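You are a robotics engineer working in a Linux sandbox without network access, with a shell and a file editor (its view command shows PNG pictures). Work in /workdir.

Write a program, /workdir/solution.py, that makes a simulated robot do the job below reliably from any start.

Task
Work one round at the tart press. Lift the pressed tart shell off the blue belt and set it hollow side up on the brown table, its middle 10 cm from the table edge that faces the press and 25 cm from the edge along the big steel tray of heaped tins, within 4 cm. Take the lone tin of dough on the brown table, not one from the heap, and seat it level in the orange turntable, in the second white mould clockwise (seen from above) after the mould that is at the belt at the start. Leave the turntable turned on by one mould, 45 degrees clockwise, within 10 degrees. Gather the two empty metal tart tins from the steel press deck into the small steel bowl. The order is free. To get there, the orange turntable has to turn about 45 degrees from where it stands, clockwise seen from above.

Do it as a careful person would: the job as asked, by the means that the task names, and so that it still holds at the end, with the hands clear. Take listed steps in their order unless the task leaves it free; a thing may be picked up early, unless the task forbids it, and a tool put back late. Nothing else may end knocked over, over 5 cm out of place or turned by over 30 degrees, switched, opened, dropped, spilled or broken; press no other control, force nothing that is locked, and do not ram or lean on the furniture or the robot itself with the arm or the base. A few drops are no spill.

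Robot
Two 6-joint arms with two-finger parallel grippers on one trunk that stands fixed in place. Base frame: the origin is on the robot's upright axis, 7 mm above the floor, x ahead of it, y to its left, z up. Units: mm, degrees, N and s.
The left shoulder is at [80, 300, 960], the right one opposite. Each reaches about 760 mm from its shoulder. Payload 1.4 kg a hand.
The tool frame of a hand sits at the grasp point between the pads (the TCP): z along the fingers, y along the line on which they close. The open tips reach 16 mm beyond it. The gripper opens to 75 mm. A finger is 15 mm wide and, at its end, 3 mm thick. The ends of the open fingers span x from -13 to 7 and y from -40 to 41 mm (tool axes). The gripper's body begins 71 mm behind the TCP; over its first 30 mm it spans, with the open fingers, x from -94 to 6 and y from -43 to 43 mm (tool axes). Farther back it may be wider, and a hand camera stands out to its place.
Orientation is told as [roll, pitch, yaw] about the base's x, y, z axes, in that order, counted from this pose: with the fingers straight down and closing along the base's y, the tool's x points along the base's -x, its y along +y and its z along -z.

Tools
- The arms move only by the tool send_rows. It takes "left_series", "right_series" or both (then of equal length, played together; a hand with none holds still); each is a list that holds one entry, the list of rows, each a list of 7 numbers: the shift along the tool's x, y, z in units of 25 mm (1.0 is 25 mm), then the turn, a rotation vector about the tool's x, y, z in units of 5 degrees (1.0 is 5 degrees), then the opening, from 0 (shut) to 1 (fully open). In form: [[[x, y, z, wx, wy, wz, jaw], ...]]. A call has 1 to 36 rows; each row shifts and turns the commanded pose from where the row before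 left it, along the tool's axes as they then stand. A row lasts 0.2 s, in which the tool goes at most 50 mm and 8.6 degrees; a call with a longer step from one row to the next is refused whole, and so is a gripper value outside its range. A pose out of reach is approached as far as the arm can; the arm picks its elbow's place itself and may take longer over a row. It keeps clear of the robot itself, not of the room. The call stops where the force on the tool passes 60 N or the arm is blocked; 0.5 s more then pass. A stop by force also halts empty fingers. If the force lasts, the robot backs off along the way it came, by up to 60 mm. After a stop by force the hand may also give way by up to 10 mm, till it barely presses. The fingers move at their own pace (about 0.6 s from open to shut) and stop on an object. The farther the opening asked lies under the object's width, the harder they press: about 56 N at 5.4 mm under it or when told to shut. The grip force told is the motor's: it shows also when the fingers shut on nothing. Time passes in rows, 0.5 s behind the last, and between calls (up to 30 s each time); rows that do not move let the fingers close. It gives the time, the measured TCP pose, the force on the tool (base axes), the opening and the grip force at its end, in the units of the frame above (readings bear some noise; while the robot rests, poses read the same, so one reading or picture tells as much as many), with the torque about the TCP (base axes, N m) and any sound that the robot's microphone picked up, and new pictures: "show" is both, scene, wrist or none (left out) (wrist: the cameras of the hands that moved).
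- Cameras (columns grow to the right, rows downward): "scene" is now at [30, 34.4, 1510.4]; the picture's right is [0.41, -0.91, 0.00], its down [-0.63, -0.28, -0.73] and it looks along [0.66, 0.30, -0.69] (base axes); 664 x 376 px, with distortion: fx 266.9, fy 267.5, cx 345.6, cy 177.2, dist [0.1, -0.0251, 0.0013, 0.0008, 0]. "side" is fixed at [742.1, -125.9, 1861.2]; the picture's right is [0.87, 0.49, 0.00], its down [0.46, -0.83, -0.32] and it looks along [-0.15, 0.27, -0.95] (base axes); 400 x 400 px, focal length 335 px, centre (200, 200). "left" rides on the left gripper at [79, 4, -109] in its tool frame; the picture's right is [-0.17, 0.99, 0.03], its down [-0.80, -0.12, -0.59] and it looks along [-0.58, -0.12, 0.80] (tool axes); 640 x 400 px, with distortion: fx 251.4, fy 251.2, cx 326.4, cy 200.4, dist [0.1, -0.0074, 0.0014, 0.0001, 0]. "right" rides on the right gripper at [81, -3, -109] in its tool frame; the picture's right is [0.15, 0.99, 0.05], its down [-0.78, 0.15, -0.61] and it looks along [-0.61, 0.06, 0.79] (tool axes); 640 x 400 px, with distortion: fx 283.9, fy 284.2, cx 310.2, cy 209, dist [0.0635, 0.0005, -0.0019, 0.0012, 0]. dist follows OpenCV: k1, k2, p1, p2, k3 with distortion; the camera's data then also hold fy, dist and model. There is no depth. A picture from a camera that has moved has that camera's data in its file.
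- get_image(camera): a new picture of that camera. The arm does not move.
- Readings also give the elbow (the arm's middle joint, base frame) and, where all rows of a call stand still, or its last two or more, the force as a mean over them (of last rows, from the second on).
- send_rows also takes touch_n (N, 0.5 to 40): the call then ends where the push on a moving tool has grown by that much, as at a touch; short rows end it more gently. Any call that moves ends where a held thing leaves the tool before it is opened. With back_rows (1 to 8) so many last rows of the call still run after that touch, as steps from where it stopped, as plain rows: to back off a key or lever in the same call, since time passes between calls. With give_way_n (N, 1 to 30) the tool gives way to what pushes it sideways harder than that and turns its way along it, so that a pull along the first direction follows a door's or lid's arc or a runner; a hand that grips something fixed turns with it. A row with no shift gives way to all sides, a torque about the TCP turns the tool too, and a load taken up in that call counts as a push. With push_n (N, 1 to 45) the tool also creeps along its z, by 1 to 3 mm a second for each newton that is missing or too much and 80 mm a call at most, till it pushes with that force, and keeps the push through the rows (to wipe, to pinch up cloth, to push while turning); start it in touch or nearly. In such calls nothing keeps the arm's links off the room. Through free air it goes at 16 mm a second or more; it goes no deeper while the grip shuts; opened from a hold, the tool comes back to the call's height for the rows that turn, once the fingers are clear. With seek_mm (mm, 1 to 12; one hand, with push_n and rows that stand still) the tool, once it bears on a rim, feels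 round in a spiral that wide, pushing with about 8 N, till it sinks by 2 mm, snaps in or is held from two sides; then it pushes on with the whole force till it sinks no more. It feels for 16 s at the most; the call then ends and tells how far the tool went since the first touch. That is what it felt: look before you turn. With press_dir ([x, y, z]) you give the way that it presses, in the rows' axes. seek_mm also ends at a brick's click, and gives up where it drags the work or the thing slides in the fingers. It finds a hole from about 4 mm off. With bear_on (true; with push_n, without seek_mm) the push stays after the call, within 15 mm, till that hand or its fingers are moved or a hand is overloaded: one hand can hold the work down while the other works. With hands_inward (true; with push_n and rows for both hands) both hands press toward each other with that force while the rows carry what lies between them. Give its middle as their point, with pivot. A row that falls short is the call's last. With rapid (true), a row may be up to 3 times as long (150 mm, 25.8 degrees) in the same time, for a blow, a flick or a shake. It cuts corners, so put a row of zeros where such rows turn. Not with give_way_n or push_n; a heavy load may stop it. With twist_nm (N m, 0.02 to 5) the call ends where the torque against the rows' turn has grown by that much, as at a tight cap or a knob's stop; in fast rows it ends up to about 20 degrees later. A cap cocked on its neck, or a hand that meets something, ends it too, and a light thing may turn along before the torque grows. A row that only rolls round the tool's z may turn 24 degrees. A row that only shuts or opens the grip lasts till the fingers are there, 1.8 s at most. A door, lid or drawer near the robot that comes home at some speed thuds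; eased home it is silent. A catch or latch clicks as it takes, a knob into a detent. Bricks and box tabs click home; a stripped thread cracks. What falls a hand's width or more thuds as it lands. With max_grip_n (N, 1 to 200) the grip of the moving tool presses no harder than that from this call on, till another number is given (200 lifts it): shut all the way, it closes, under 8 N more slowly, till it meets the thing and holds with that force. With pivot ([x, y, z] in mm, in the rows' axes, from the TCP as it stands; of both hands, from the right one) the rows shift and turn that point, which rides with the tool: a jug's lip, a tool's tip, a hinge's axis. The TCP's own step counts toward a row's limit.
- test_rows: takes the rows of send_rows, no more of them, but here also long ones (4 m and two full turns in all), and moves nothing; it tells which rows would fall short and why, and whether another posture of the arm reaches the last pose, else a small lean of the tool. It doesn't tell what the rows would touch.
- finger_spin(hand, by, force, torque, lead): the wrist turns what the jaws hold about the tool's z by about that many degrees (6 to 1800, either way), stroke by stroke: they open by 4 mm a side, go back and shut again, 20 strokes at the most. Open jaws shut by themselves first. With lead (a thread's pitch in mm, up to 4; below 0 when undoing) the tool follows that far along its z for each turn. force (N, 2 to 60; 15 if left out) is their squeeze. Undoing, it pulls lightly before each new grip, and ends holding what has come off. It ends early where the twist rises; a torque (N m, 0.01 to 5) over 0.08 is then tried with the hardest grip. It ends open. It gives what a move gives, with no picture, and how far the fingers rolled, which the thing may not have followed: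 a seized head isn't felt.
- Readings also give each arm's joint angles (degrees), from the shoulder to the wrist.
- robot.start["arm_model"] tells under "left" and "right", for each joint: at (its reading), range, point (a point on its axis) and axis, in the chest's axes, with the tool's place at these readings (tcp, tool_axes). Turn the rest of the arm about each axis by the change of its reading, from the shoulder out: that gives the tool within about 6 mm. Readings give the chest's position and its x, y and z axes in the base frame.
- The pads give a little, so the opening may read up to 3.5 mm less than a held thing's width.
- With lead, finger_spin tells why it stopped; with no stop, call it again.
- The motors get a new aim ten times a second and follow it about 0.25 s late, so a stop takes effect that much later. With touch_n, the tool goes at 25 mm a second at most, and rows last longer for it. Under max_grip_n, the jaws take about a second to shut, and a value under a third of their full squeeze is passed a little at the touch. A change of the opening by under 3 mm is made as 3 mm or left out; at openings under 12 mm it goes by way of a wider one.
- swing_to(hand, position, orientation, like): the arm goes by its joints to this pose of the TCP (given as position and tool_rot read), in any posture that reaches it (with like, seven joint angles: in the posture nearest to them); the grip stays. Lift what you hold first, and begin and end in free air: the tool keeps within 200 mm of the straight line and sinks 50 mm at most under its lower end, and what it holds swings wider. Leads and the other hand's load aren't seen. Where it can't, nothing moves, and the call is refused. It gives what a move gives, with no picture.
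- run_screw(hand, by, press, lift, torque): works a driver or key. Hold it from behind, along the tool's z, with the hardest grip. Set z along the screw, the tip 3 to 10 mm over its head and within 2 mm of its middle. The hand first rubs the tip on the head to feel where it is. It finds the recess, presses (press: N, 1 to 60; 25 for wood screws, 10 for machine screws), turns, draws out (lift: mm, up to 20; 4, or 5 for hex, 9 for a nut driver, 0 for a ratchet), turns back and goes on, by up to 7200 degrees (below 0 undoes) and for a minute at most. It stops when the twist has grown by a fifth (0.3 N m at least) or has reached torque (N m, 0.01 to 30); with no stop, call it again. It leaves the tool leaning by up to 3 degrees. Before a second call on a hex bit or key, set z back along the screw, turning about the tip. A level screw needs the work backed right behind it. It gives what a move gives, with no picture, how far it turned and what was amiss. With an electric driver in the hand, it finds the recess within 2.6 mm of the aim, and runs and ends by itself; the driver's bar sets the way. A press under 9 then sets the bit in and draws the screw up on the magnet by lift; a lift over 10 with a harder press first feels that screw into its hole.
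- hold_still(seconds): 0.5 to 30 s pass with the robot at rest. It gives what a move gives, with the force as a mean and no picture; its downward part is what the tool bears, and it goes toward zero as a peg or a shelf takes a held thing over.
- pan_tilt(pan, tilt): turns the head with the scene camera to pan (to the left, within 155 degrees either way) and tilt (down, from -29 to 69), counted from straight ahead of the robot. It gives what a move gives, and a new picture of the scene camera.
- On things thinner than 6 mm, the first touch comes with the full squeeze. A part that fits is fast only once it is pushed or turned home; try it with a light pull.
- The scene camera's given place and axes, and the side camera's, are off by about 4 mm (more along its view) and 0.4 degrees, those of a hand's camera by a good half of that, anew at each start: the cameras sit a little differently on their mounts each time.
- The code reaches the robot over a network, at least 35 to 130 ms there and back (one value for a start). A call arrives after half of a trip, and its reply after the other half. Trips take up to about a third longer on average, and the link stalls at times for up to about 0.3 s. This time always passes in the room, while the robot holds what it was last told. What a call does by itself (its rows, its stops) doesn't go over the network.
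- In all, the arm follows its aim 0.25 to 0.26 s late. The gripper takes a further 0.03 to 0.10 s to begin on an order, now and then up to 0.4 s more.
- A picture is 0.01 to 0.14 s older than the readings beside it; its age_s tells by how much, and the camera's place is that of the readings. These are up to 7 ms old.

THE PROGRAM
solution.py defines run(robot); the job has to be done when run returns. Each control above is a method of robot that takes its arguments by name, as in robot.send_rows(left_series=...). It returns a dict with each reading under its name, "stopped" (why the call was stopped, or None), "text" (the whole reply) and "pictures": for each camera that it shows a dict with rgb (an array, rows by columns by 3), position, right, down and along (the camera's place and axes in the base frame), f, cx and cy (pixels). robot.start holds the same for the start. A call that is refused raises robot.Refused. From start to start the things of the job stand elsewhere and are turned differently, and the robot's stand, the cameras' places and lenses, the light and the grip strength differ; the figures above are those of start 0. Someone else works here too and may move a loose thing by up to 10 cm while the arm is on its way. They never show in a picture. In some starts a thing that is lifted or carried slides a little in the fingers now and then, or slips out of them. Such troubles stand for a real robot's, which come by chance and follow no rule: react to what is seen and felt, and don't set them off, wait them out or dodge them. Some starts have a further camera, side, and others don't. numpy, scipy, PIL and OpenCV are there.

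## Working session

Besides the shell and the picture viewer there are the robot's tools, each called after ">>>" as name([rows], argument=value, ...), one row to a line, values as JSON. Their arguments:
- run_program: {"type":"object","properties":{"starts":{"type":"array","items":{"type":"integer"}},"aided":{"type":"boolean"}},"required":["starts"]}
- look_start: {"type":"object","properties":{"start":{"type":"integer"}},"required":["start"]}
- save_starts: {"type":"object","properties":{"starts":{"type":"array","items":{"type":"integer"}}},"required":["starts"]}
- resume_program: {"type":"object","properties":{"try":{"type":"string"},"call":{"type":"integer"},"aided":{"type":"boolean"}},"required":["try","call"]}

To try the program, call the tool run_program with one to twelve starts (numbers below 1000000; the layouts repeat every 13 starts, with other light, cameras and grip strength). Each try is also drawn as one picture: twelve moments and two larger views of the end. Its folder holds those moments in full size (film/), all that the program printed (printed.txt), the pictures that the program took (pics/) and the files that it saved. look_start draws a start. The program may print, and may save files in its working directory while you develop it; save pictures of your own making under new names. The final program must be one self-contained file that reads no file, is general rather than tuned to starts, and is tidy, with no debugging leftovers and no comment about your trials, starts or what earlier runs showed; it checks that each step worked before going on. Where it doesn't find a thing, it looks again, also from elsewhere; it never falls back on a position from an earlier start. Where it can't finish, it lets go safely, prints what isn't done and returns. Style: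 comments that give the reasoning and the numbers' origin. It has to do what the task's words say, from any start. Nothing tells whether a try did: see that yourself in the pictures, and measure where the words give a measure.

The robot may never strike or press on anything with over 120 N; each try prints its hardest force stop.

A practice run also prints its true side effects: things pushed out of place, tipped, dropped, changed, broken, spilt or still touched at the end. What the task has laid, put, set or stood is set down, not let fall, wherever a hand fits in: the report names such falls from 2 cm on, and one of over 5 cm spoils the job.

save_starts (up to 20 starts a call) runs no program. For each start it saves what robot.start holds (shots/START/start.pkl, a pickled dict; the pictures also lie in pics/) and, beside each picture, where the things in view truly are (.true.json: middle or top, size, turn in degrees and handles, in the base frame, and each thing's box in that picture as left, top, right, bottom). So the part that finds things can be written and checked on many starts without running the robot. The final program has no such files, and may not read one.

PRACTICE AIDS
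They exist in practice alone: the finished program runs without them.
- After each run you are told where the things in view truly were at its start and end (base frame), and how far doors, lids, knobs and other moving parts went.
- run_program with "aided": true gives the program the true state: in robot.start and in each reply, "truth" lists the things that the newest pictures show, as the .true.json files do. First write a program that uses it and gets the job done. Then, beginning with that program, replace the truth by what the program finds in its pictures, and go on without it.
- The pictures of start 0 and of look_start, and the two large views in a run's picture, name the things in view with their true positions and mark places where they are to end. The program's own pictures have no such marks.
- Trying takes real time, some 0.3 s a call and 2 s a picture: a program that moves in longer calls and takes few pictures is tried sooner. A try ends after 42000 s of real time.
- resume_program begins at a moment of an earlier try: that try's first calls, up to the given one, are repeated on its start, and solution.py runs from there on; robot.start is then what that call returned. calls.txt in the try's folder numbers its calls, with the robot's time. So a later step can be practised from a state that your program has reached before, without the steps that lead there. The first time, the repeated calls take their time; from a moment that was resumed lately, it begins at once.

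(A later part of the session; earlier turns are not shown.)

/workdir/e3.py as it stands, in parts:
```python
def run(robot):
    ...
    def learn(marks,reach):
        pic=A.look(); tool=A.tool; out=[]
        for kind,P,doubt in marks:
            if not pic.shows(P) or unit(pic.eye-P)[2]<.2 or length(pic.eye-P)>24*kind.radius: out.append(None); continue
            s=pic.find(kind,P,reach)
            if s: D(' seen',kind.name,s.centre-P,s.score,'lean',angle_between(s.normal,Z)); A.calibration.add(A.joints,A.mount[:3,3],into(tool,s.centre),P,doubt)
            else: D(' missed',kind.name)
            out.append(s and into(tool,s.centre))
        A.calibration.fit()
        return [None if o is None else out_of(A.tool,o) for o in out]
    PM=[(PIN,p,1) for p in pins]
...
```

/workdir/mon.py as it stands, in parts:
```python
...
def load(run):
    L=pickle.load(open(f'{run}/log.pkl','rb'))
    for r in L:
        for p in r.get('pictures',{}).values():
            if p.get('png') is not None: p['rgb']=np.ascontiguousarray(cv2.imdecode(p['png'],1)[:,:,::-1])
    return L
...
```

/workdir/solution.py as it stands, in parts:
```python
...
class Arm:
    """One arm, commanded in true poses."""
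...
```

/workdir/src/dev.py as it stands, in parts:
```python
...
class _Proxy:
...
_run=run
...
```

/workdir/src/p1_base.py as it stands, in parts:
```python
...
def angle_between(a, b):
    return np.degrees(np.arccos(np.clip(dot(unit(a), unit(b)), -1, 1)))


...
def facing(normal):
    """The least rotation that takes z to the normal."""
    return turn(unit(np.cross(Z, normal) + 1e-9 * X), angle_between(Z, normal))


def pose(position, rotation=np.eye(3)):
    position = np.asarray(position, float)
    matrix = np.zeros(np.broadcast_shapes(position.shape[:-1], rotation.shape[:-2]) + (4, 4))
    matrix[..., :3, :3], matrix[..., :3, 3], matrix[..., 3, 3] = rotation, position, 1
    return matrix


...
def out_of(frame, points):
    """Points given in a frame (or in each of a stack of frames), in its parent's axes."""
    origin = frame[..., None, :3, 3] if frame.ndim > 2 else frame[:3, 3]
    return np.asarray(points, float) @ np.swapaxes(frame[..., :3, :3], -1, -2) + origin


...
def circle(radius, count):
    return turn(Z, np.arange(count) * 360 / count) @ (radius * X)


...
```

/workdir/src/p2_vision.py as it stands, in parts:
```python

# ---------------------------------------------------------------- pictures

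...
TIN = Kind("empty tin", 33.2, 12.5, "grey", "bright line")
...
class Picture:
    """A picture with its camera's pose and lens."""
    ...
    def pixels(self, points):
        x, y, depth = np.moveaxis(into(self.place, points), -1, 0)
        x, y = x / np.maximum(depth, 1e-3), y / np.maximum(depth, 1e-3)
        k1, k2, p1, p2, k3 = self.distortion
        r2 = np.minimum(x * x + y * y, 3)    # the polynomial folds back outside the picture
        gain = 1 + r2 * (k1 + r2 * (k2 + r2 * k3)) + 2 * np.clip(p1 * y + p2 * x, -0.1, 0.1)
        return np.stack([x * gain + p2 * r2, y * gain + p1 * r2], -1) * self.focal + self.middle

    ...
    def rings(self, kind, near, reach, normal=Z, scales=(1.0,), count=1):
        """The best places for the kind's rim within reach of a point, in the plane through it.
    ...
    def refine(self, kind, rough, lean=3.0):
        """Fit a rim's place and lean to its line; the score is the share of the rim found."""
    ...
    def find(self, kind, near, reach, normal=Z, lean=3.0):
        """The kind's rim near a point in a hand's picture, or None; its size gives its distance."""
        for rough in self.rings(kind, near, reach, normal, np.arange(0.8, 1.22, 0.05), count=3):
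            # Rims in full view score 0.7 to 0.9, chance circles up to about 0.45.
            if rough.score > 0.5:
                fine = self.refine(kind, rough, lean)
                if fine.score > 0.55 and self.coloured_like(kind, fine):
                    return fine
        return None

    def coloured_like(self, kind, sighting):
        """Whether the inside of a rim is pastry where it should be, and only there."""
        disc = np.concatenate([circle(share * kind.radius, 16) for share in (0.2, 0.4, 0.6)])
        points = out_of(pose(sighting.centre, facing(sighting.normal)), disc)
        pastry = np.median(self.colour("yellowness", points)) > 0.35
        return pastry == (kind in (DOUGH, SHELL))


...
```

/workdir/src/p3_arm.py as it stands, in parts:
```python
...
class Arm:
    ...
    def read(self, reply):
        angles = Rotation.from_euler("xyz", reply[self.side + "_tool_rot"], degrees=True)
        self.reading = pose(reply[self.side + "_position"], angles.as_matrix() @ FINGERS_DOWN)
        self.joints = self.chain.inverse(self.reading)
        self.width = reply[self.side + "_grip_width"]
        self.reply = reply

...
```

View /workdir/tmp/a.png

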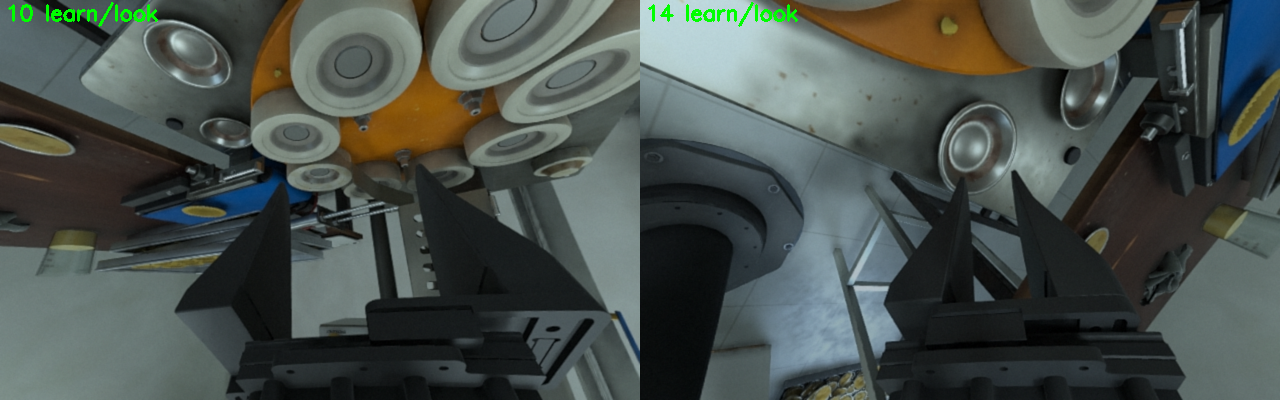

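View /workdir/start0/pics/000_scene.png

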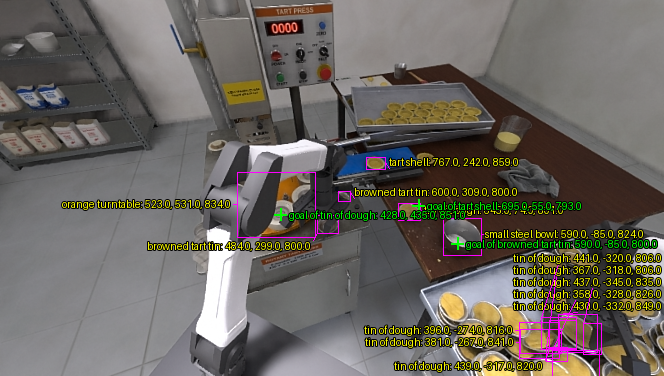

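```bash
cd /workdir && cat > replay.py <<'EOF'
"""replay a logged run offline through the current sources (calls answered from the log)"""
import sys,numpy as np,mon
class End(BaseException): pass
class R:
    class Refused(Exception): pass
    def __init__(s,run,upto=None): s.L=mon.load(run); s.start=s.L[0]; s.i=0; s.upto=upto
    def __getattr__(s,n):
        def g(**k):
            s.i+=1
            if s.i>=len(s.L) or (s.upto and s.i>s.upto): raise End()
            r=s.L[s.i]
            if r['tag']=='refused': raise s.Refused('x')
            if r['call']!=n: print('DIVERGED at',s.i,n,r['call']); raise End()
            return {k:v for k,v in r.items() if k not in('tag','call','args')}
        return g
EOF
cat > t10.py <<'EOF'
import replay,numpy as np,cv2
src=''.join(open(f).read() for f in ['src/p1_base.py','src/p2_vision.py','src/p3_arm.py','e3.py','src/dev.py'])
exec(src)
of=Picture.find
def find(self,kind,near,reach,normal=Z,lean=3.0):
    if kind is TIN:
        for r in self.rings(kind, near, reach, normal, np.arange(0.8, 1.22, 0.05), count=3):
            f=self.refine(kind,r,lean); print(r.centre-near,r.score,f.centre-near,f.score,self.coloured_like(kind,f),self.pixels(r.centre),self.pixels(near))
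        cv2.imwrite('tmp/a.png',self.hidden*255)
    return of(self,kind,near,reach,normal,lean)
Picture.find=find
try: _run(_Proxy(replay.R('runs/004_start0')))
except BaseException as e: print(repr(e))
EOF
python3 t10.py
```

```text
[ 10.5  -1.2 -35.7] 0.57891315 [ 13.4  -4.2 -39.8] 0.4722222222222222 True [330.5 135.3] [345.6 150.2]
[ 53.5 -60.5 -35.7] 0.23625423 [ 52.7 -62.3 -33.3] 0.18055555555555555 True [372.3 174.4] [345.6 150.2]
[-45.5   7.7  23.8] 0.22016135 [-45.2   9.5  26.4] 0.3194444444444444 True [306.5 177.8] [345.6 150.2]
TypeError("unsupported operand type(s) for -: 'NoneType' and 'float'")
```

```bash
cd /workdir && cat > t10.py <<'EOF'
import replay,numpy as np,cv2,mon
src=''.join(open(f).read() for f in ['src/p1_base.py','src/p2_vision.py','src/p3_arm.py','e3.py','src/dev.py'])
exec(src)
of=Picture.find
rr=replay.R('runs/004_start0')
def find(self,kind,near,reach,normal=Z,lean=3.0):
    if kind is TIN:
        im=cv2.resize(rr.L[rr.i]['pictures']['left']['rgb'][:,:,::-1],None,fx=5,fy=5,interpolation=cv2.INTER_CUBIC); im0=im.copy()
        def draw(c,col,n=Z):
            for p in self.pixels(out_of(pose(c,facing(n)),circle(kind.radius,72))): cv2.circle(im,tuple(int(v) for v in (p+.5)*5),2,col,-1)
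        draw(near,(0,255,0))
        for sc in np.arange(0.8,1.22,.025):
            r=self.rings(kind, near, reach, normal, [sc])[0]
            f=self.refine(kind,r,lean); print('%.3f'%sc,r.centre-near,r.score,f.centre-near,f.score,angle_between(f.normal,Z))
            if abs(sc-.8)<.01: draw(f.centre,(0,0,255),f.normal)
        cv2.imwrite('tmp/a.png',np.hstack([im0[400:1050,1400:2000],im[400:1050,1400:2000]]))
    return of(self,kind,near,reach,normal,lean)
Picture.find=find
try: _run(_Proxy(rr))
except BaseException as e: print(repr(e))
EOF
python3 t10.py
```

```text
0.800 [ 10.5  -1.2 -35.7] 0.57891315 [ 13.4  -4.2 -39.8] 0.4722222222222222 9.931160659182277
0.825 [  7.3  -8.8 -30.3] 0.55834234 [  3.9  -5.  -20.9] 0.6388888888888888 4.611547086686498
0.850 [  2.9  -6.1 -25.2] 0.54956245 [  3.9  -5.1 -21. ] 0.6388888888888888 4.521537079519809
0.875 [  0.1  -2.2 -20.4] 0.53780746 [  4.9  -6.5 -27.8] 0.5277777777777778 4.8000790313132535
0.900 [ -2.6   1.4 -15.9] 0.52305484 [  1.   -0.7 -18.2] 0.5 0.32294323369822364
0.925 [  2.6  -5.4 -11.6] 0.53113306 [-2.1 -1.3 -5.5] 0.7222222222222222 2.0645320400938134
0.950 [ 0.  -3.1 -7.5] 0.54923135 [-1.7 -1.4 -5.9] 0.7361111111111112 2.4210164160833667
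0.975 [-3.6 -0.9 -3.7] 0.55753636 [-2.1 -1.3 -5.5] 0.7222222222222222 2.083712785848594
1.000 [-5.9  2.4  0. ] 0.5420094 [-1.8 -1.2 -5.6] 0.7361111111111112 2.846223311342683
1.025 [-9.3  5.5  3.5] 0.5087498 [-1.8 -1.1 -5.6] 0.75 2.859370108813222
1.050 [-12.4   8.4   6.8] 0.48963046 [-10.3   5.8   3.9] 0.6944444444444444 2.4193010821924026
1.075 [-15.5   9.   10. ] 0.47476107 [-14.    7.6   9.1] 0.6527777777777778 1.6769263090834705
1.100 [-17.3  10.7  13. ] 0.45270404 [-13.9   7.6   9. ] 0.6388888888888888 1.692639253106773
1.125 [-29.6  16.5  15.9] 0.45758563 [-32.8  20.1  17. ] 0.375 9.043055682813565
1.150 [-31.   17.9  18.6] 0.43985474 [-32.4  19.8  17.6] 0.3333333333333333 7.260275956068608
1.175 [-33.4  18.3  21.3] 0.41265118 [-33.2  19.8  21.7] 0.2777777777777778 3.7089436294881386
1.200 [-27.7  14.6  23.8] 0.3855533 [-27.5  13.9  20.1] 0.5416666666666666 12.304688193382026
TypeError("unsupported operand type(s) for -: 'NoneType' and 'float'")
```

View /workdir/tmp/a.png

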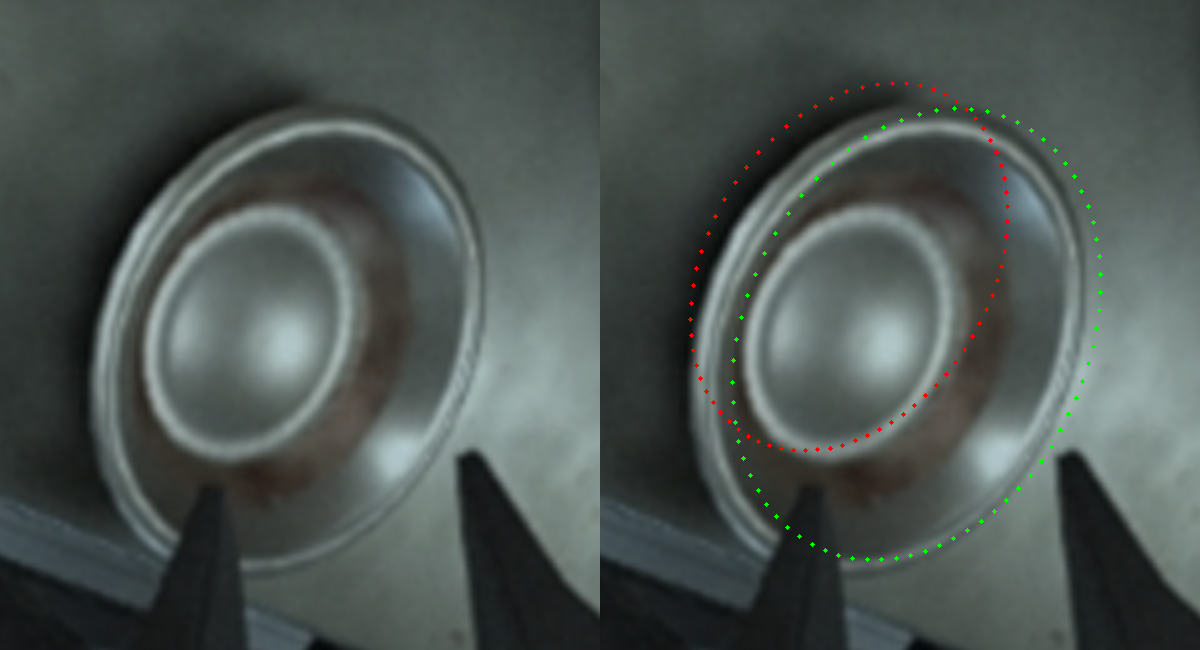

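```bash
cd /workdir && python3 - <<'EOF'
s=open('src/p2_vision.py').read()
old=s[s.index("        for rough in self.rings(kind, near, reach, normal, np.arange(0.8"):s.index("    def coloured_like")]
new='''        # Rims in full view score 0.7 to 0.9, chance circles up to about 0.45.
        found = [self.refine(kind, rough, lean) for scale in np.arange(0.8, 1.22, 0.05)
                 for rough in self.rings(kind, near, reach, normal, [scale], 2) if rough.score > 0.4]
        found = [fine for fine in found if fine.score > 0.5 and self.coloured_like(kind, fine)]
        return max(found, key=lambda fine: fine.score, default=None)

'''
open('src/p2_vision.py','w').write(s.replace(old,new))
s=open('e3.py').read()
s=s.replace("return [None if o is None else out_of(A.tool,o) for o in out]","return [m[1] if o is None else out_of(A.tool,o) for o,m in zip(out,marks)]")
open('e3.py','w').write(s)
EOF
cat src/p1_base.py src/p2_vision.py src/p3_arm.py e3.py src/dev.py > solution.py
```

```text
(no output)
```

>>> run_program(starts=[0], aided=true)

```text
start 0: the program ran to its end; ended at 220 s after 154 calls; force stops 0; side effects: none; picture: runs/005_start0/film.png
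truly, at the start (base frame, mm): tart shell middle [767.0, 242.0, 859.0], turned -144.0 degrees; brown table top [718.0, -60.0, 793.0], turned -138.0 degrees; tin of dough middle [645.0, 74.0, 801.0], turned -23.0 degrees; front mould top [428.0, 435.0, 851.0], turned -138.0 degrees; orange turntable middle [523.0, 531.0, 834.0], turned to -0.0 degrees (shut 0.0, open 360.0); browned tart tin middle [484.0, 299.0, 800.0], turned 138.0 degrees; small steel bowl middle [590.0, -85.0, 824.0], turned -45.0 degrees; browned tart tin middle [600.0, 309.0, 800.0], turned -139.0 degrees; tin of dough middle [430.0, -332.0, 849.0], turned -56.0 degrees; tin of dough middle [381.0, -267.0, 841.0], turned -106.0 degrees; tin of dough middle [396.0, -274.0, 816.0], turned 4.0 degrees; tin of dough middle [358.0, -328.0, 826.0], turned 87.0 degrees; tin of dough middle [437.0, -345.0, 835.0], turned 85.0 degrees; tin of dough middle [439.0, -317.0, 820.0], turned 151.0 degrees; tin of dough middle [367.0, -318.0, 806.0], turned -145.0 degrees; tin of dough middle [441.0, -320.0, 806.0], turned -128.0 degrees
truly, at the end (base frame, mm): tart shell middle [692.0, 55.0, 801.0], turned -164.0 degrees; brown table top [718.0, -60.0, 793.0], turned -138.0 degrees; tin of dough middle [390.0, 498.0, 858.0], turned -22.0 degrees; front mould top [392.0, 498.0, 851.0], turned -169.0 degrees; orange turntable middle [523.0, 531.0, 834.0], turned to 31.3 degrees (shut 0.0, open 360.0); browned tart tin middle [574.0, -80.0, 804.0], turned 103.0 degrees; small steel bowl middle [574.0, -79.0, 824.0], turned -51.0 degrees; browned tart tin middle [600.0, 309.0, 800.0], turned -139.0 degrees; tin of dough middle [430.0, -332.0, 849.0], turned -56.0 degrees; tin of dough middle [381.0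, -267.0, 841.0], turned -106.0 degrees; tin of dough middle [396.0, -274.0, 816.0], turned 4.0 degrees; tin of dough middle [358.0, -328.0, 826.0], turned 87.0 degrees; tin of dough middle [437.0, -345.0, 835.0], turned 85.0 degrees; tin of dough middle [439.0, -317.0, 820.0], turned 151.0 degrees; tin of dough middle [367.0, -318.0, 806.0], turned -145.0 degrees; tin of dough middle [441.0, -320.0, 806.0], turned -128.0 degrees
truly, parts that move: orange turntable turns from 0 (shut) to 360 (open) degrees: -0 at the start, -0 to 31.3 on the way, 31.3 at the end; third ejector pin slides from 0 (shut) to 14 (open) mm: -0 at the start, -0 to -0 on the way, -0 at the end
```

```bash
cd /workdir && cat runs/005_start0/dbg.txt | tail -n +15
```

```text
[10] cal [-0.5  0.4  0.4  1.3  1.8  4.3 -0.   0.   0.   0.  -0.  -0.   1.   5.8 -4.8  0.2] [-0.1  1.4  1.7]
[14]  seen empty tin [-2.5 -1.6 -5.8] 0.71 lean 2.21
[15] settle [-0.4  0.3  0.1] 0 [-0.4  0.3  0.1]
[16]  seen empty tin [ 16.3  -7.9 -11.1] 0.72 lean 2.30
[24] settle [-19.9   7.8  13. ] 7 [-20.3   8.4   8.9]
[27] tin grip 3.40 (array([524., 294., 800.]), 1, 139.0, None)
[29] held 3.20 None exp [-2.  26.6 28.6] [ -0.   57.4 -81.9] true (array([498., 292., 828.]), 12, 139.0, None) [496.5 291.3 840.2]
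[32]  seen bowl [2.3 4.3 2.1] 0.67 lean 0.80
[33] held 3.10 (array([ 1.1, 21.5, 24.9]), array([ -7.3,  71.1, -70. ]), np.float64(0.5694444444444444)) exp [-2.  26.6 28.6] [ -0.   57.4 -81.9] true (array([588., -88., 894.]), 11, 104.0, None) [591.5 -88.8 904. ]
[41] settle [-0.5 -1.1  4.4] 7 [0.5 0.4 4.4]
[42] err [ 6.4 -3.9 16.2]
[43] (array([593., -90., 833.]), 16, 104.0, None) (array([591., -86., 824.]), 0, -45.0, None)
[45] (array([591., -86., 819.]), 36, 101.0, None)
[48] (array([574., -80., 804.]), 0, 103.0, None) (array([574., -79., 824.]), 0, -51.0, None)
[48] pitch 56
[51]  seen tin of dough [ 8.5 -9.  -1.2] 0.93 lean 0.41
[59] settle [-10.7   1.  -13.1] 7 [-11.8   3.6 -16.8]
[60] dough (array([ 1.8, -3.9,  2.1]), array([-13.8,  -1.8,  16.3]), np.float64(0.9444444444444444))
[67] settle [-13.3   7.2 -18.8] 7 [-14.2   6.  -22.4]
[68] dough (array([-1.2, -1.4, -3.5]), array([-13.6,  -2. ,  15.9]), np.float64(0.9166666666666666))
[75] settle [-12.9   7.3 -19. ] 7 [-14.5   6.  -17.7]
[76] dough (array([-0.6, -1.9,  0.8]), array([-14.3,  -2. ,  16.8]), np.float64(0.9027777777777778))
[84] settle [-12.9   7.2   4.6] 7 [-12.2   6.7   2.8]
[85] (array([645.,  74., 801.]), 0, -23.0, None)
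[86] dough grip 68.80
[88] held 68.80 (array([-13.9,  -1.1,  16. ]), array([-53.4,   0.3, -84.5]), np.float64(0.8611111111111112)) exp [-2.  -0.   7.6] [-55.9   0.  -82.9] true (array([626.,  68., 838.]), 0, -25.0, None) [616.6  73.2 844. ]
[91] held 68.80 (array([-15.9,  -0.8,  17.9]), array([-52.2,   1.8, -85.3]), np.float64(0.8055555555555556)) exp [-2.  -0.   7.6] [-55.9   0.  -82.9] true (array([438., 438., 925.]), 1, 18.0, None) [428.5 435.5 930.6]
[92]  seen ejector pin [-2.4  0.2  2.2] 1.00 lean 0.72
[92]  seen ejector pin [0.5 0.3 0.3] 0.90 lean 0.51
[92]  seen ejector pin [-1.1 -0.4  2.4] 1.00 lean 0.67
[92]  seen ejector pin [-0.7  0.5  1.3] 0.96 lean 0.28
[97] settle [-1.4 -0.1  0.5] 4 [0.3 0.8 0.4]
[98]  seen ejector pin [-5.6 -1.8  3.9] 0.94 lean 1.70
[98]  missed ejector pin
[98]  missed ejector pin
[98]  seen ejector pin [-1.9 -1.7  2.4] 1.00 lean 0.55
[99] err [0.8 1.2 5.1]
[100] (array([439., 439., 871.]), 2, 18.0, None) [428.1 435.  863.5]
[104] seated (array([426., 434., 858.]), 0, 9.0, None) (array([-10.5,  -2.6,  16.2]), np.float64(1.028104304636215))
[108] settle [-0.3  1.4 -2.5] 3 [-0.6  0.4 -0.2]
[109] settle [0.2 0.2 1. ] 0 [0.2 0.2 1. ]
[111] turn -75 [ 3.1 -4.1 -1.5] [4.7, -1.5, 1.1] (array([523., 531., 834.]), None, None, 0.0)
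[113] turn -90 [ 14.4 -19.7   2.2] [2.2, -4.8, -0.7] (array([523., 531., 834.]), None, None, 6.3)
[115] turn -103 [ 11.3 -25.1   2.7] [0.8, -6.0, 5.0] (array([523., 531., 834.]), None, None, 18.9)
[117] turn -114.50 [  6.1 -26.8   2.5] [-3.3, -7.3, 5.0] (array([523., 531., 834.]), None, None, 31.2)
[120] (array([523., 531., 834.]), None, None, 31.3)
[120] slope 50
[123]  seen tart shell [-6.3  5.   3.6] 1.00 lean 2.63
[131] settle [-1.1 -0.   3.9] 7 [-1.3 -0.9 -1.1]
[132]  seen tart shell [ 2.2 -4.4 -1.2] 0.85 lean 1.87
[140] settle [-0.1 -1.8  5.2] 7 [0.8 1.3 1.7]
[141] (array([767., 242., 859.]), 3, -144.0, None)
[143] shell grip 4.40 8.50 (array([764., 243., 859.]), 2, -148.0, None)
[145] held 4.40 (array([-1.5, 22.1, 22.3]), array([ -2.6,  66.5, -74.6]), np.float64(0.6388888888888888)) exp [-2.  25.7 30.5] [ -0.   64.3 -76.6] true (array([743., 245., 891.]), 4, -148.0, None) [744.4 246.6 897.4]
[148] settle [1.2 1.5 4.2] 1 [-0.3  1.1  0.1]
[149] held 4.40 (array([-0.3, 22.4, 21.9]), array([ -0.3,  63.5, -77.2]), np.float64(0.6388888888888888)) exp [-2.  25.7 30.5] [ -0.   64.3 -76.6] true (array([695.,  56., 819.]), 8, -165.0, None) [697.   57.1 823.4]
[150] err [-1.4 -0.3  3.2]
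[151] (array([693.,  54., 803.]), 8, -165.0, None)
[154] (array([692.,  55., 801.]), 0, -164.0, None) [697.4  56.  806.5]
```

View /workdir/runs/005_start0/film.png

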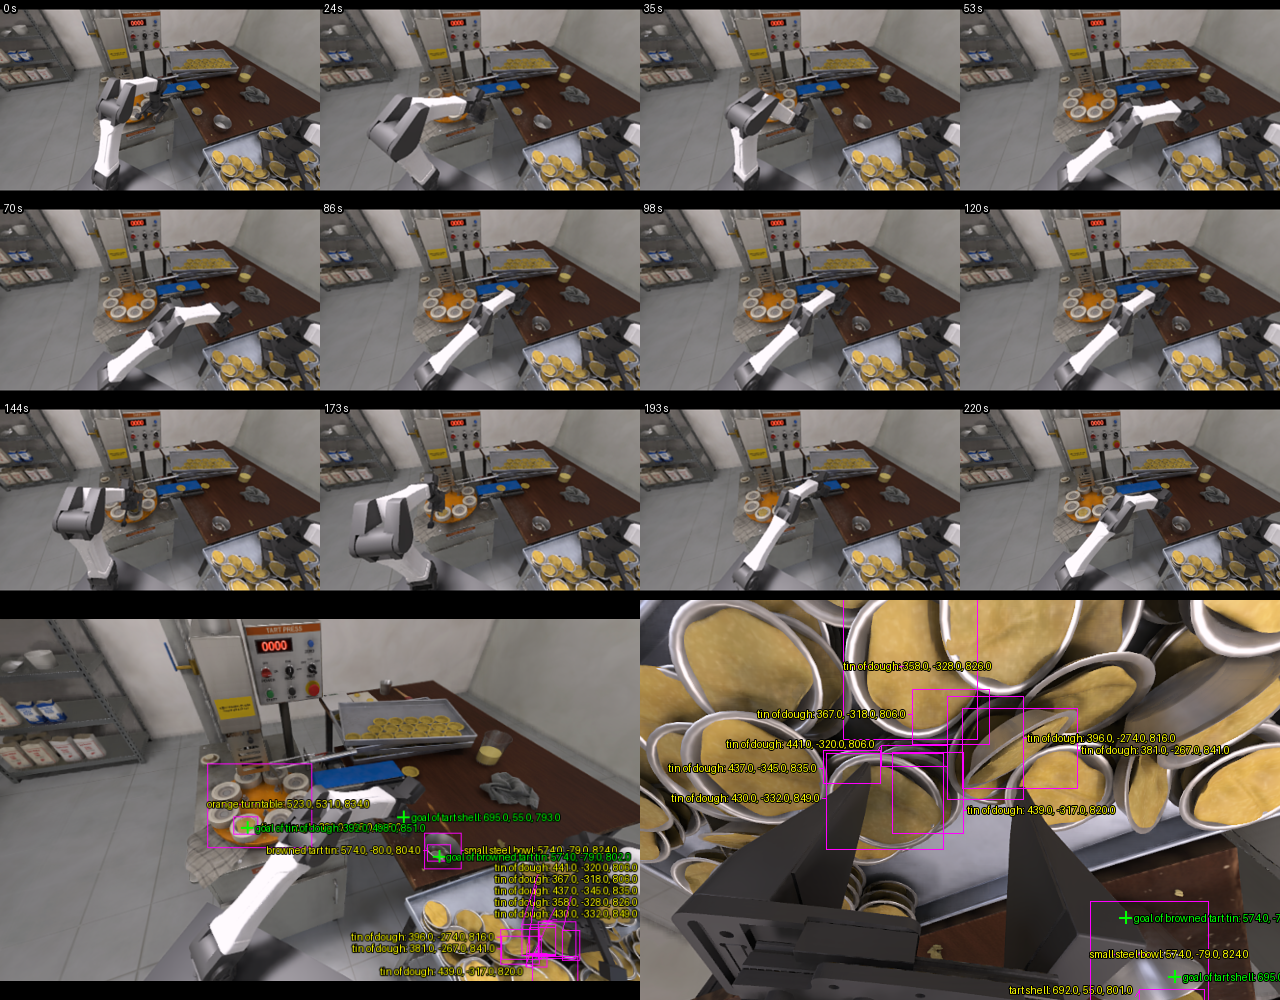

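```bash
cd /workdir && python3 mon.py runs/005_start0 3 0.8 14 16 25 27 29 32 43 45 48; python3 - <<'EOF'
import mon,numpy as np
L=mon.load('runs/005_start0')
for i in list(range(11,30))+list(range(40,49)):
    r=L[i]
    if r['call']!='get_image': print(i,r['tag'],r['left_position'],r['left_joint angles'],r['left_wrist_force'],r['left_grip_width'],r['left_grasp_force'])
EOF
```

```text
11 go [450.4, 302.7, 929.3] [6.9, -0.9, 0.0, 128.5, 14.5, 92.2, -80.0] [0.6, 0.7, 3.1] 75.0 0.0
12 go [451.5, 303.1, 864.9] [6.8, 7.7, 0.0, 136.7, -2.6, 92.2, -80.1] [0.2, -0.1, 1.9] 75.0 0.0
13 set_jaws [451.0, 303.0, 863.5] [6.9, 8.0, 0.0, 136.7, -2.5, 92.2, -80.1] [-0.4, -0.2, 0.8] 26.3 0.1
15 slide [435.5, 301.0, 830.8] [7.5, 11.4, 0.0, 142.4, -11.1, 92.4, -79.8] [0.7, 0.5, 2.2] 26.3 0.1
17 slide [443.1, 299.9, 815.8] [9.1, 17.0, 0.0, 137.7, -7.9, 96.0, -79.9] [-25.2, -3.1, 30.7] 26.7 1.7
18 settle/settle [442.5, 300.6, 812.1] [8.9, 17.8, 0.0, 136.8, -6.7, 95.8, -79.9] [-30.0, -7.1, 37.7] 26.8 2.9
19 settle/settle [443.2, 301.4, 812.2] [8.3, 17.8, 0.0, 136.4, -5.9, 94.8, -79.9] [-31.0, -8.4, 39.2] 26.8 2.8
20 settle/settle [443.1, 301.7, 812.1] [8.2, 17.7, 0.0, 136.4, -5.9, 94.5, -79.9] [-25.6, -8.5, 38.0] 26.8 2.3
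21 settle/settle [442.9, 301.9, 812.0] [7.8, 17.5, 0.0, 136.7, -6.2, 93.8, -80.0] [-24.8, -8.7, 40.2] 26.7 2.2
22 settle/settle [442.8, 301.4, 812.0] [7.9, 17.5, 0.0, 136.7, -6.1, 93.7, -80.0] [-26.6, -7.2, 39.4] 26.7 1.9
23 settle/settle [443.1, 301.4, 812.0] [7.8, 17.5, 0.0, 136.7, -6.2, 93.6, -80.3] [-24.9, -7.7, 39.7] 26.7 1.8
24 settle/settle [443.1, 301.3, 812.0] [7.9, 17.5, 0.0, 136.7, -6.2, 93.6, -80.3] [-25.9, -7.0, 39.0] 26.7 2.2
26 set_jaws [485.4, 300.3, 815.5] [6.2, 22.6, 0.0, 136.0, -20.5, 90.8, -82.7] [-3.4, 0.4, 6.0] 3.4 19.0
28 slide [461.6, 294.3, 851.3] [7.7, 12.3, 0.0, 134.0, -3.0, 91.8, -80.5] [4.0, 1.6, -4.9] 3.2 12.4
40 settle/settle [557.4, -67.8, 885.1] [40.6, 56.9, 0.0, 49.8, 40.9, 90.1, -82.4] [5.8, -3.6, -2.0] 3.1 11.1
41 settle/settle [559.2, -66.7, 889.2] [40.4, 56.9, 0.0, 49.0, 41.4, 90.3, -82.2] [-2.8, 2.0, -0.7] 3.1 12.2
42 slide [565.6, -71.4, 858.8] [40.4, 60.4, 0.0, 49.4, 37.3, 90.6, -82.1] [-10.4, 8.7, 1.4] 3.1 12.1
44 set_jaws [568.4, -73.6, 861.1] [40.4, 60.5, 0.0, 49.3, 36.3, 90.6, -82.2] [1.5, -2.2, 3.7] 14.0 0.1
46 slide [540.0, -51.5, 879.6] [40.5, 52.2, 0.0, 58.6, 39.3, 90.4, -82.1] [5.5, -4.8, 0.5] 14.1 0.1
47 go [555.8, -65.4, 925.1] [40.7, 50.8, 0.0, 54.1, 38.7, 90.8, -82.1] [-1.8, 2.4, -2.2] 14.1 0.1
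```

View /workdir/tmp/a.png

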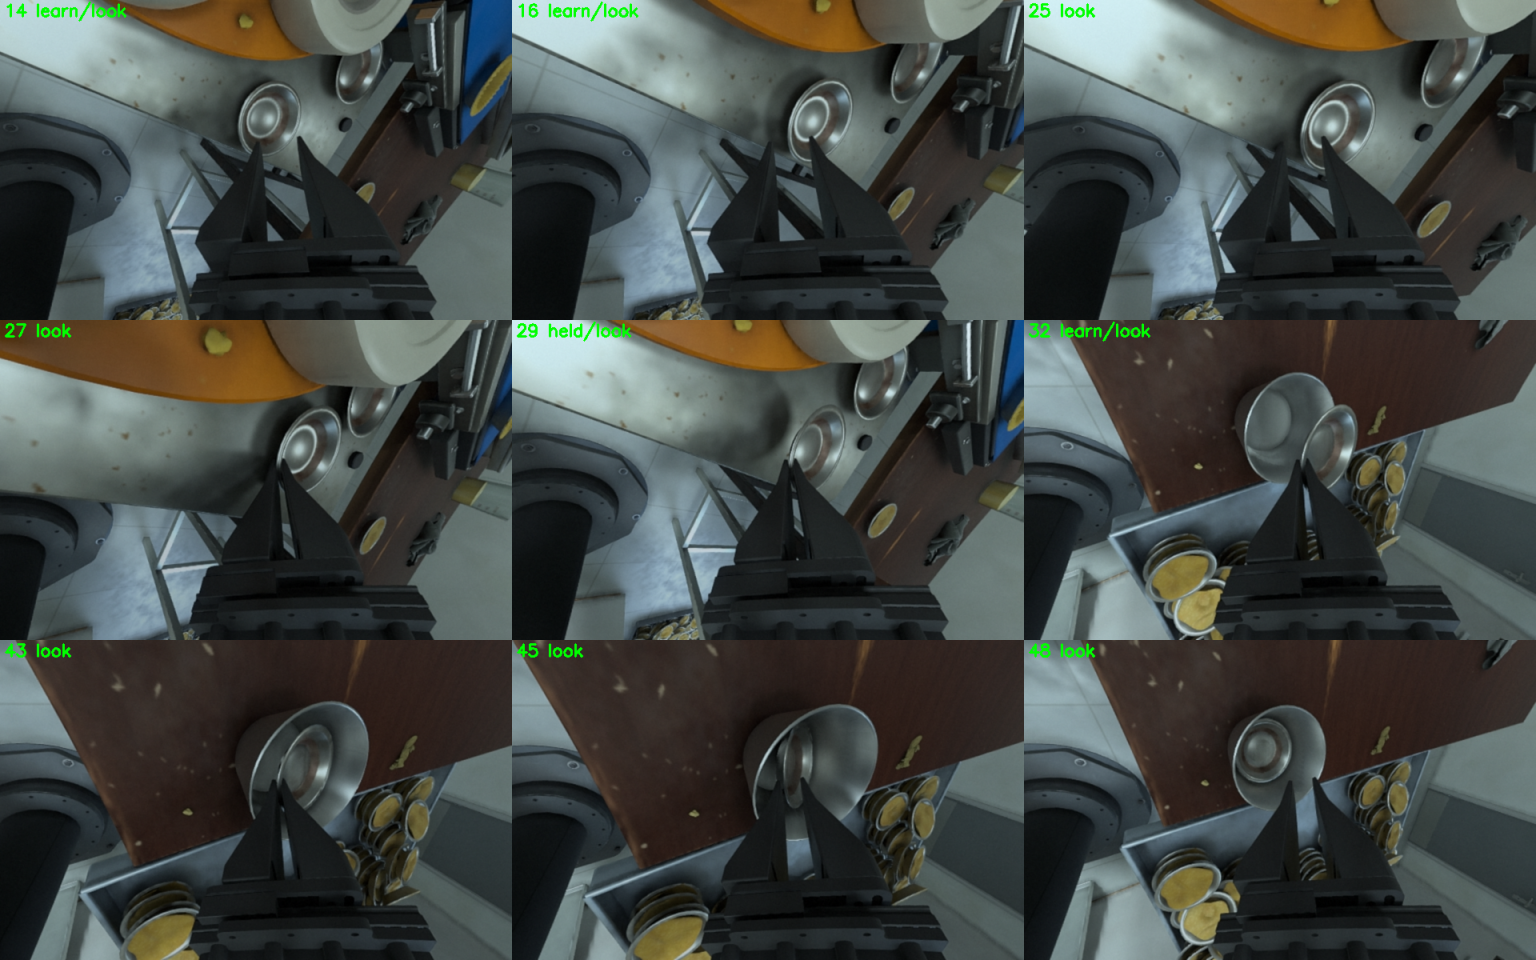

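```bash
cd /workdir
python3 mon.py runs/005_start0 3 0.8 60 85 100 104 113 117 132 141 149
```

```text
(no output)
```

View /workdir/tmp/a.png

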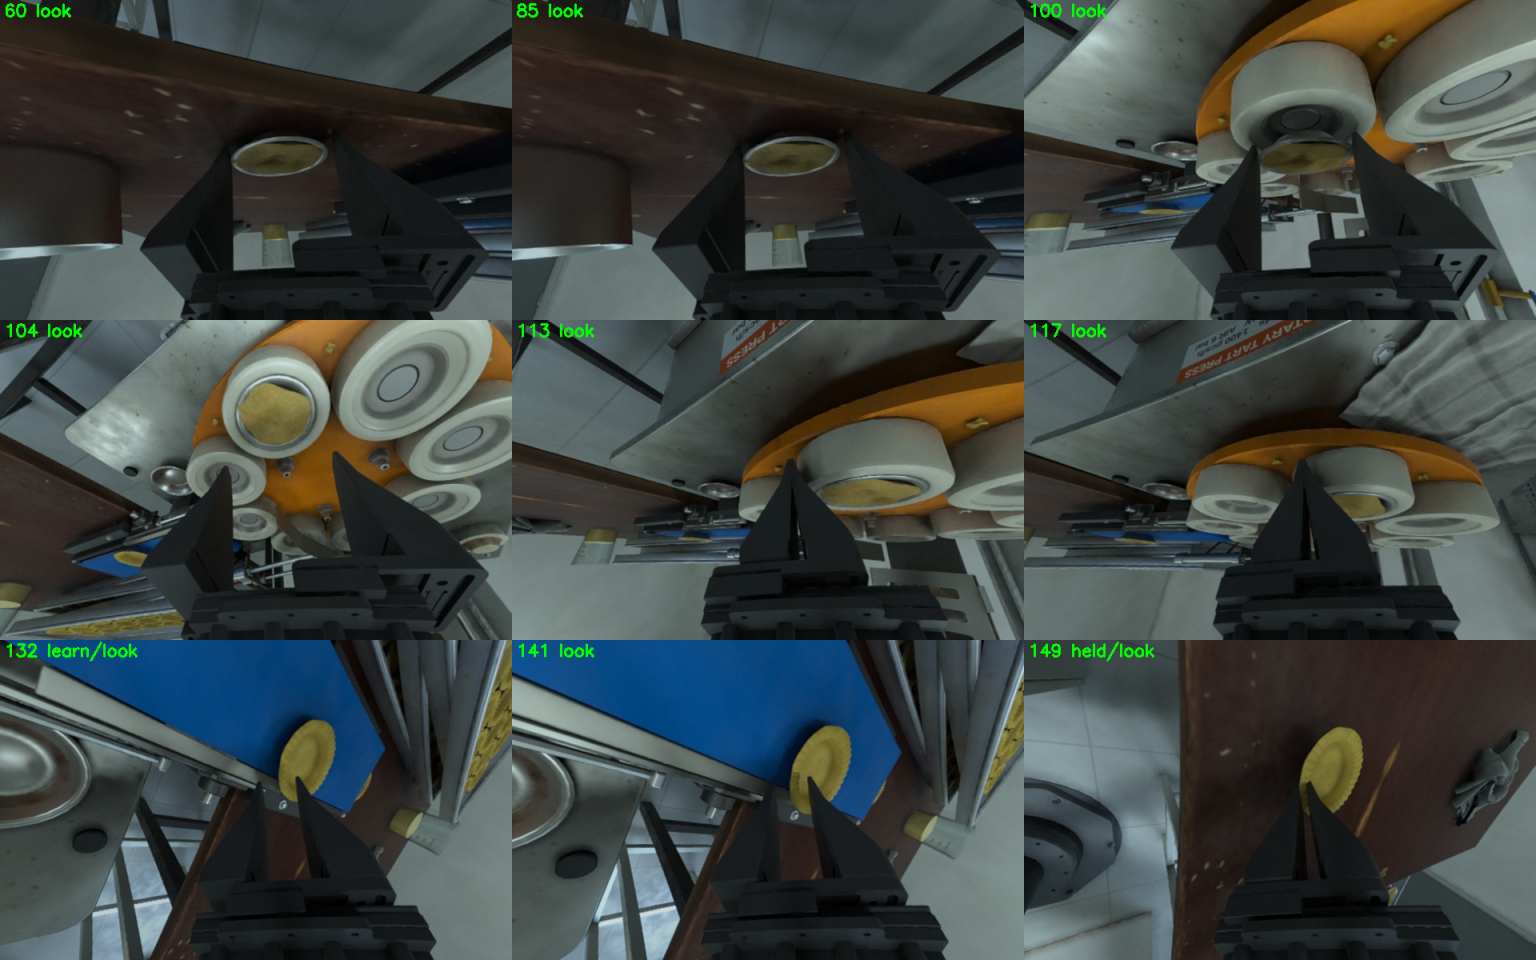

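```bash
cd /workdir && cp solution.py runs/005_start0/sol.py && cat > t11.py <<'EOF'
import replay,numpy as np,cv2,mon
exec(open('runs/005_start0/sol.py').read())
np.set_printoptions(precision=2,suppress=True,linewidth=200,sign=' ',floatmode='fixed')
rr=replay.R('runs/005_start0')
of=Arm.send
def send(self,rows,**k):
    j0=self.joints; of(self,rows,**k)
    global lc
    if rr.i in list(range(34,42))+list(range(93,100))+list(range(105,110))+list(range(122,151)):
        print(rr.i,len(rows),'dcmd',self.command-lc,'dq',self.joints-j0,'lag',self.command-self.joints)
    lc=self.command
Arm.send=send
try: _run(_Proxy(rr))
except BaseException as e: print(repr(e))
EOF
python3 t11.py
```

```text
34 5 dcmd [ 0.69  6.40 -7.60  6.36 -0.59  0.22] dq [ 0.27  5.82 -6.71  5.95 -0.26  0.43] lag [ 0.37  1.11 -1.05  0.76 -0.56  0.12]
35 3 dcmd [ 0.22  0.75 -0.75  0.55 -0.35 -0.51] dq [ 0.19  1.17 -1.57  1.33 -0.50 -0.36] lag [ 0.39  0.68 -0.24 -0.02 -0.42 -0.03]
36 3 dcmd [ 0.00 -1.03  1.32 -1.13  0.49  0.45] dq [ 0.16 -0.02  1.24 -1.31 -0.04  0.27] lag [ 0.23 -0.32 -0.16  0.15  0.11  0.15]
37 4 dcmd [-0.39 -0.40 -0.92  0.87  0.18 -0.42] dq [-0.23 -0.26 -1.19  1.35  0.08 -0.11] lag [ 0.08 -0.47  0.10 -0.33  0.21 -0.15]
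38 3 dcmd [ 0.35 -0.14  1.26 -1.18  0.10  0.00] dq [ 0.24  0.28  0.74 -0.81  0.09  0.00] lag [ 0.18 -0.90  0.63 -0.69  0.22 -0.16]
39 3 dcmd [-0.40 -0.43  0.00  0.00  0.00  0.00] dq [-0.17 -0.31  0.61 -0.61  0.08 -0.05] lag [-0.05 -1.02  0.01 -0.08  0.14 -0.10]
40 3 dcmd [ 0.00 -0.12 -1.09  0.94 -0.42  0.34] dq [-0.06 -0.46 -0.05  0.40 -0.25  0.24] lag [ 0.01 -0.68 -1.02  0.46 -0.02  0.00]
41 4 dcmd [ 0.33  0.94 -0.53  0.19  0.54 -0.49] dq [ 0.14  0.04 -0.90  0.67  0.16 -0.22] lag [ 0.19  0.21 -0.65 -0.02  0.36 -0.28]
93 7 dcmd [  0.01   4.02   7.82 -11.24   0.08  -0.05] dq [  0.05   2.75   7.85 -10.82   0.07  -0.14] lag [-0.09  0.52  0.35 -0.67  0.14 -0.35]
94 3 dcmd [-0.29  0.16  0.05 -0.46  0.00 -0.17] dq [-0.18  0.37 -0.03 -0.45 -0.10  0.02] lag [-0.19  0.31  0.43 -0.68  0.24 -0.53]
95 3 dcmd [ 0.39 -0.81  0.08  0.00  0.46 -0.19] dq [ 0.27 -0.04  0.26 -0.34  0.00 -0.26] lag [-0.07 -0.46  0.25 -0.34  0.70 -0.46]
96 3 dcmd [-0.38 -0.17 -0.68  0.68  0.11  0.38] dq [-0.23 -0.03 -0.02  0.28  0.60 -0.03] lag [-0.22 -0.60 -0.41  0.06  0.20 -0.05]
97 3 dcmd [ 0.35 -0.14 -0.16  0.05 -0.84  0.11] dq [ 0.16 -0.17 -0.14 -0.11 -0.41  0.07] lag [-0.02 -0.57 -0.43  0.21 -0.23 -0.01]
99 8 dcmd [-0.01  2.34  2.73 -3.55 -0.15  0.14] dq [ 0.18  0.69  1.71 -2.64 -0.35  0.37] lag [-0.15  1.01  0.60 -0.58 -0.10 -0.14]
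105 5 dcmd [-10.15 -15.72  30.96 -35.45  -0.21  -0.09] dq [ -9.99 -14.55  30.38 -35.03  -0.30   0.03] lag [-0.25 -0.48  0.12 -0.05  0.14 -0.20]
106 3 dcmd [-0.25 -0.48  0.12 -0.05  0.49 -0.20] dq [-0.06 -0.30  0.15 -0.14  0.05 -0.04] lag [-0.45 -0.65  0.10  0.05  0.58 -0.35]
107 3 dcmd [-0.19 -0.17  0.00  0.45  0.09 -0.15] dq [-0.27 -0.30  0.17  0.15  0.38  0.03] lag [-0.37 -0.52 -0.07  0.35  0.29 -0.53]
108 3 dcmd [ 0.33  0.73 -0.69 -0.40 -0.64 -0.18] dq [ 0.13  0.02 -0.01 -0.14 -0.19 -0.31] lag [-0.17  0.19 -0.75  0.09 -0.16 -0.40]
109 10 dcmd [ -0.05   4.81   7.27 -10.98  -0.10   0.13] dq [ -0.02   4.38   6.39 -10.88  -0.08  -0.01] lag [-0.20  0.61  0.13 -0.02 -0.18 -0.25]
122 8 dcmd [  4.43  43.27 -54.16   5.55  -1.13   2.28] dq [  3.82  42.95 -53.86   4.58  -0.34   2.40] lag [ 0.27  1.04 -0.88  0.76 -0.42  0.00]
124 6 dcmd [ 0.61  5.04 -2.16 -3.07 -0.27 -0.01] dq [ 0.68  4.81 -1.63 -2.64 -0.30  0.22] lag [ 0.23  1.19 -1.22  0.17 -0.44 -0.18]
125 3 dcmd [ 0.08  0.83 -0.92  0.73 -0.23 -0.53] dq [ 0.29  1.38 -2.06  0.82 -0.45 -0.42] lag [ 0.02  0.63 -0.09  0.08 -0.22 -0.29]
126 3 dcmd [-0.46 -1.16  1.64 -0.79  0.57  0.49] dq [-0.25  0.13  1.74 -0.84  0.27  0.14] lag [-0.18 -0.65 -0.19  0.14  0.08  0.06]
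127 4 dcmd [ 0.30 -0.68 -1.11  0.75 -0.40  0.05] dq [ 0.07 -0.65 -0.53  0.58 -0.11  0.21] lag [ 0.05 -0.68 -0.77  0.30 -0.22 -0.10]
128 3 dcmd [ 0.00  0.00 -0.07 -0.53  0.41 -0.46] dq [ 0.12 -0.06 -0.24 -0.32 -0.02 -0.33] lag [-0.07 -0.63 -0.60  0.09  0.21 -0.23]
129 3 dcmd [-0.39  0.00  0.67  0.49  0.08  0.47] dq [-0.27 -0.02  0.39  0.06  0.15  0.22] lag [-0.19 -0.60 -0.31  0.52  0.14  0.01]
130 3 dcmd [ 0.38  0.00 -0.72  0.08 -0.42 -0.35] dq [ 0.29 -0.03 -0.43  0.05 -0.09  0.01] lag [-0.11 -0.58 -0.60  0.54 -0.19 -0.35]
131 4 dcmd [-0.42  0.67  0.71  0.00  0.00 -0.06] dq [-0.25 -0.02  0.43  0.18 -0.05 -0.18] lag [-0.28  0.11 -0.32  0.37 -0.14 -0.22]
133 7 dcmd [-0.18  5.97 -6.88  0.73 -0.00  0.30] dq [-0.34  4.77 -5.90  0.24  0.01  0.08] lag [-0.12  1.14 -0.93  0.57 -0.21  0.02]
134 3 dcmd [ 0.41  0.78 -0.63  0.36  0.00  0.22] dq [ 0.28  0.19  0.10 -0.28 -0.06  0.06] lag [ 0.01  1.74 -1.66  1.21 -0.15  0.18]
135 3 dcmd [-0.38  0.60 -0.73  0.64  0.40  0.15] dq [-0.27  0.52 -1.10  0.80  0.17  0.22] lag [-0.10  1.81 -1.29  1.05  0.08  0.11]
136 3 dcmd [ 0.39  0.08  0.87 -0.51 -0.47 -0.37] dq [ 0.27 -0.10  0.36 -0.27 -0.12 -0.02] lag [ 0.02  1.99 -0.78  0.81 -0.28 -0.24]
137 3 dcmd [-0.38  0.17  0.00  0.46  0.00 -0.05] dq [-0.30  0.16 -0.30  0.25  0.20 -0.08] lag [-0.05  2.00 -0.47  1.02 -0.47 -0.22]
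138 3 dcmd [ 0.42  0.00  0.31 -0.49 -0.20  0.00] dq [ 0.25  0.13 -0.29  0.16 -0.10  0.11] lag [ 0.12  1.87  0.13  0.37 -0.57 -0.33]
139 3 dcmd [-0.33 -0.72  0.60 -0.30 -0.10 -0.08] dq [-0.11 -0.33  0.62 -0.40  0.02 -0.15] lag [-0.10  1.49  0.11  0.47 -0.68 -0.26]
140 4 dcmd [ 0.28  0.81  0.00  0.45 -0.11  0.36] dq [ 0.12  0.08  0.06 -0.13 -0.01  0.16] lag [ 0.05  2.22  0.05  1.06 -0.78 -0.06]
142 8 dcmd [ 0.00  0.00  0.00  0.00  0.00  0.00] dq [-0.05  0.29  0.55 -1.26 -0.04  0.30] lag [ 0.10  1.91 -0.45  2.25 -0.73 -0.32]
144 9 dcmd [-0.16 -9.83  3.01  3.88  0.05 -0.31] dq [ 0.16 -6.76  3.51  5.55 -0.37 -0.19] lag [-0.20 -1.28 -0.70  0.39 -0.29 -0.43]
146 7 dcmd [-16.95  -1.00   4.95  -4.04   0.86   0.00] dq [-16.81  -1.74   5.65  -4.38   0.09  -0.30] lag [-0.34 -0.58 -1.35  0.65  0.46 -0.06]
147 9 dcmd [-0.08  8.12 -0.37 -2.74  0.12 -0.24] dq [-0.08  6.44 -0.59 -2.53  0.08  0.00] lag [-0.33  1.10 -1.12  0.45  0.50 -0.30]
148 3 dcmd [-0.18  0.74 -0.82  1.01  0.04 -0.24] dq [-0.11  0.49 -0.35  0.46  0.07 -0.03] lag [-0.40  1.36 -1.59  0.99  0.47 -0.50]
150 6 dcmd [-0.09  0.67  2.87 -3.84  0.01 -0.16] dq [-0.18  0.96  1.57 -2.49  0.07 -0.00] lag [-0.33  0.95 -0.10 -0.49  0.45 -0.61]
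```

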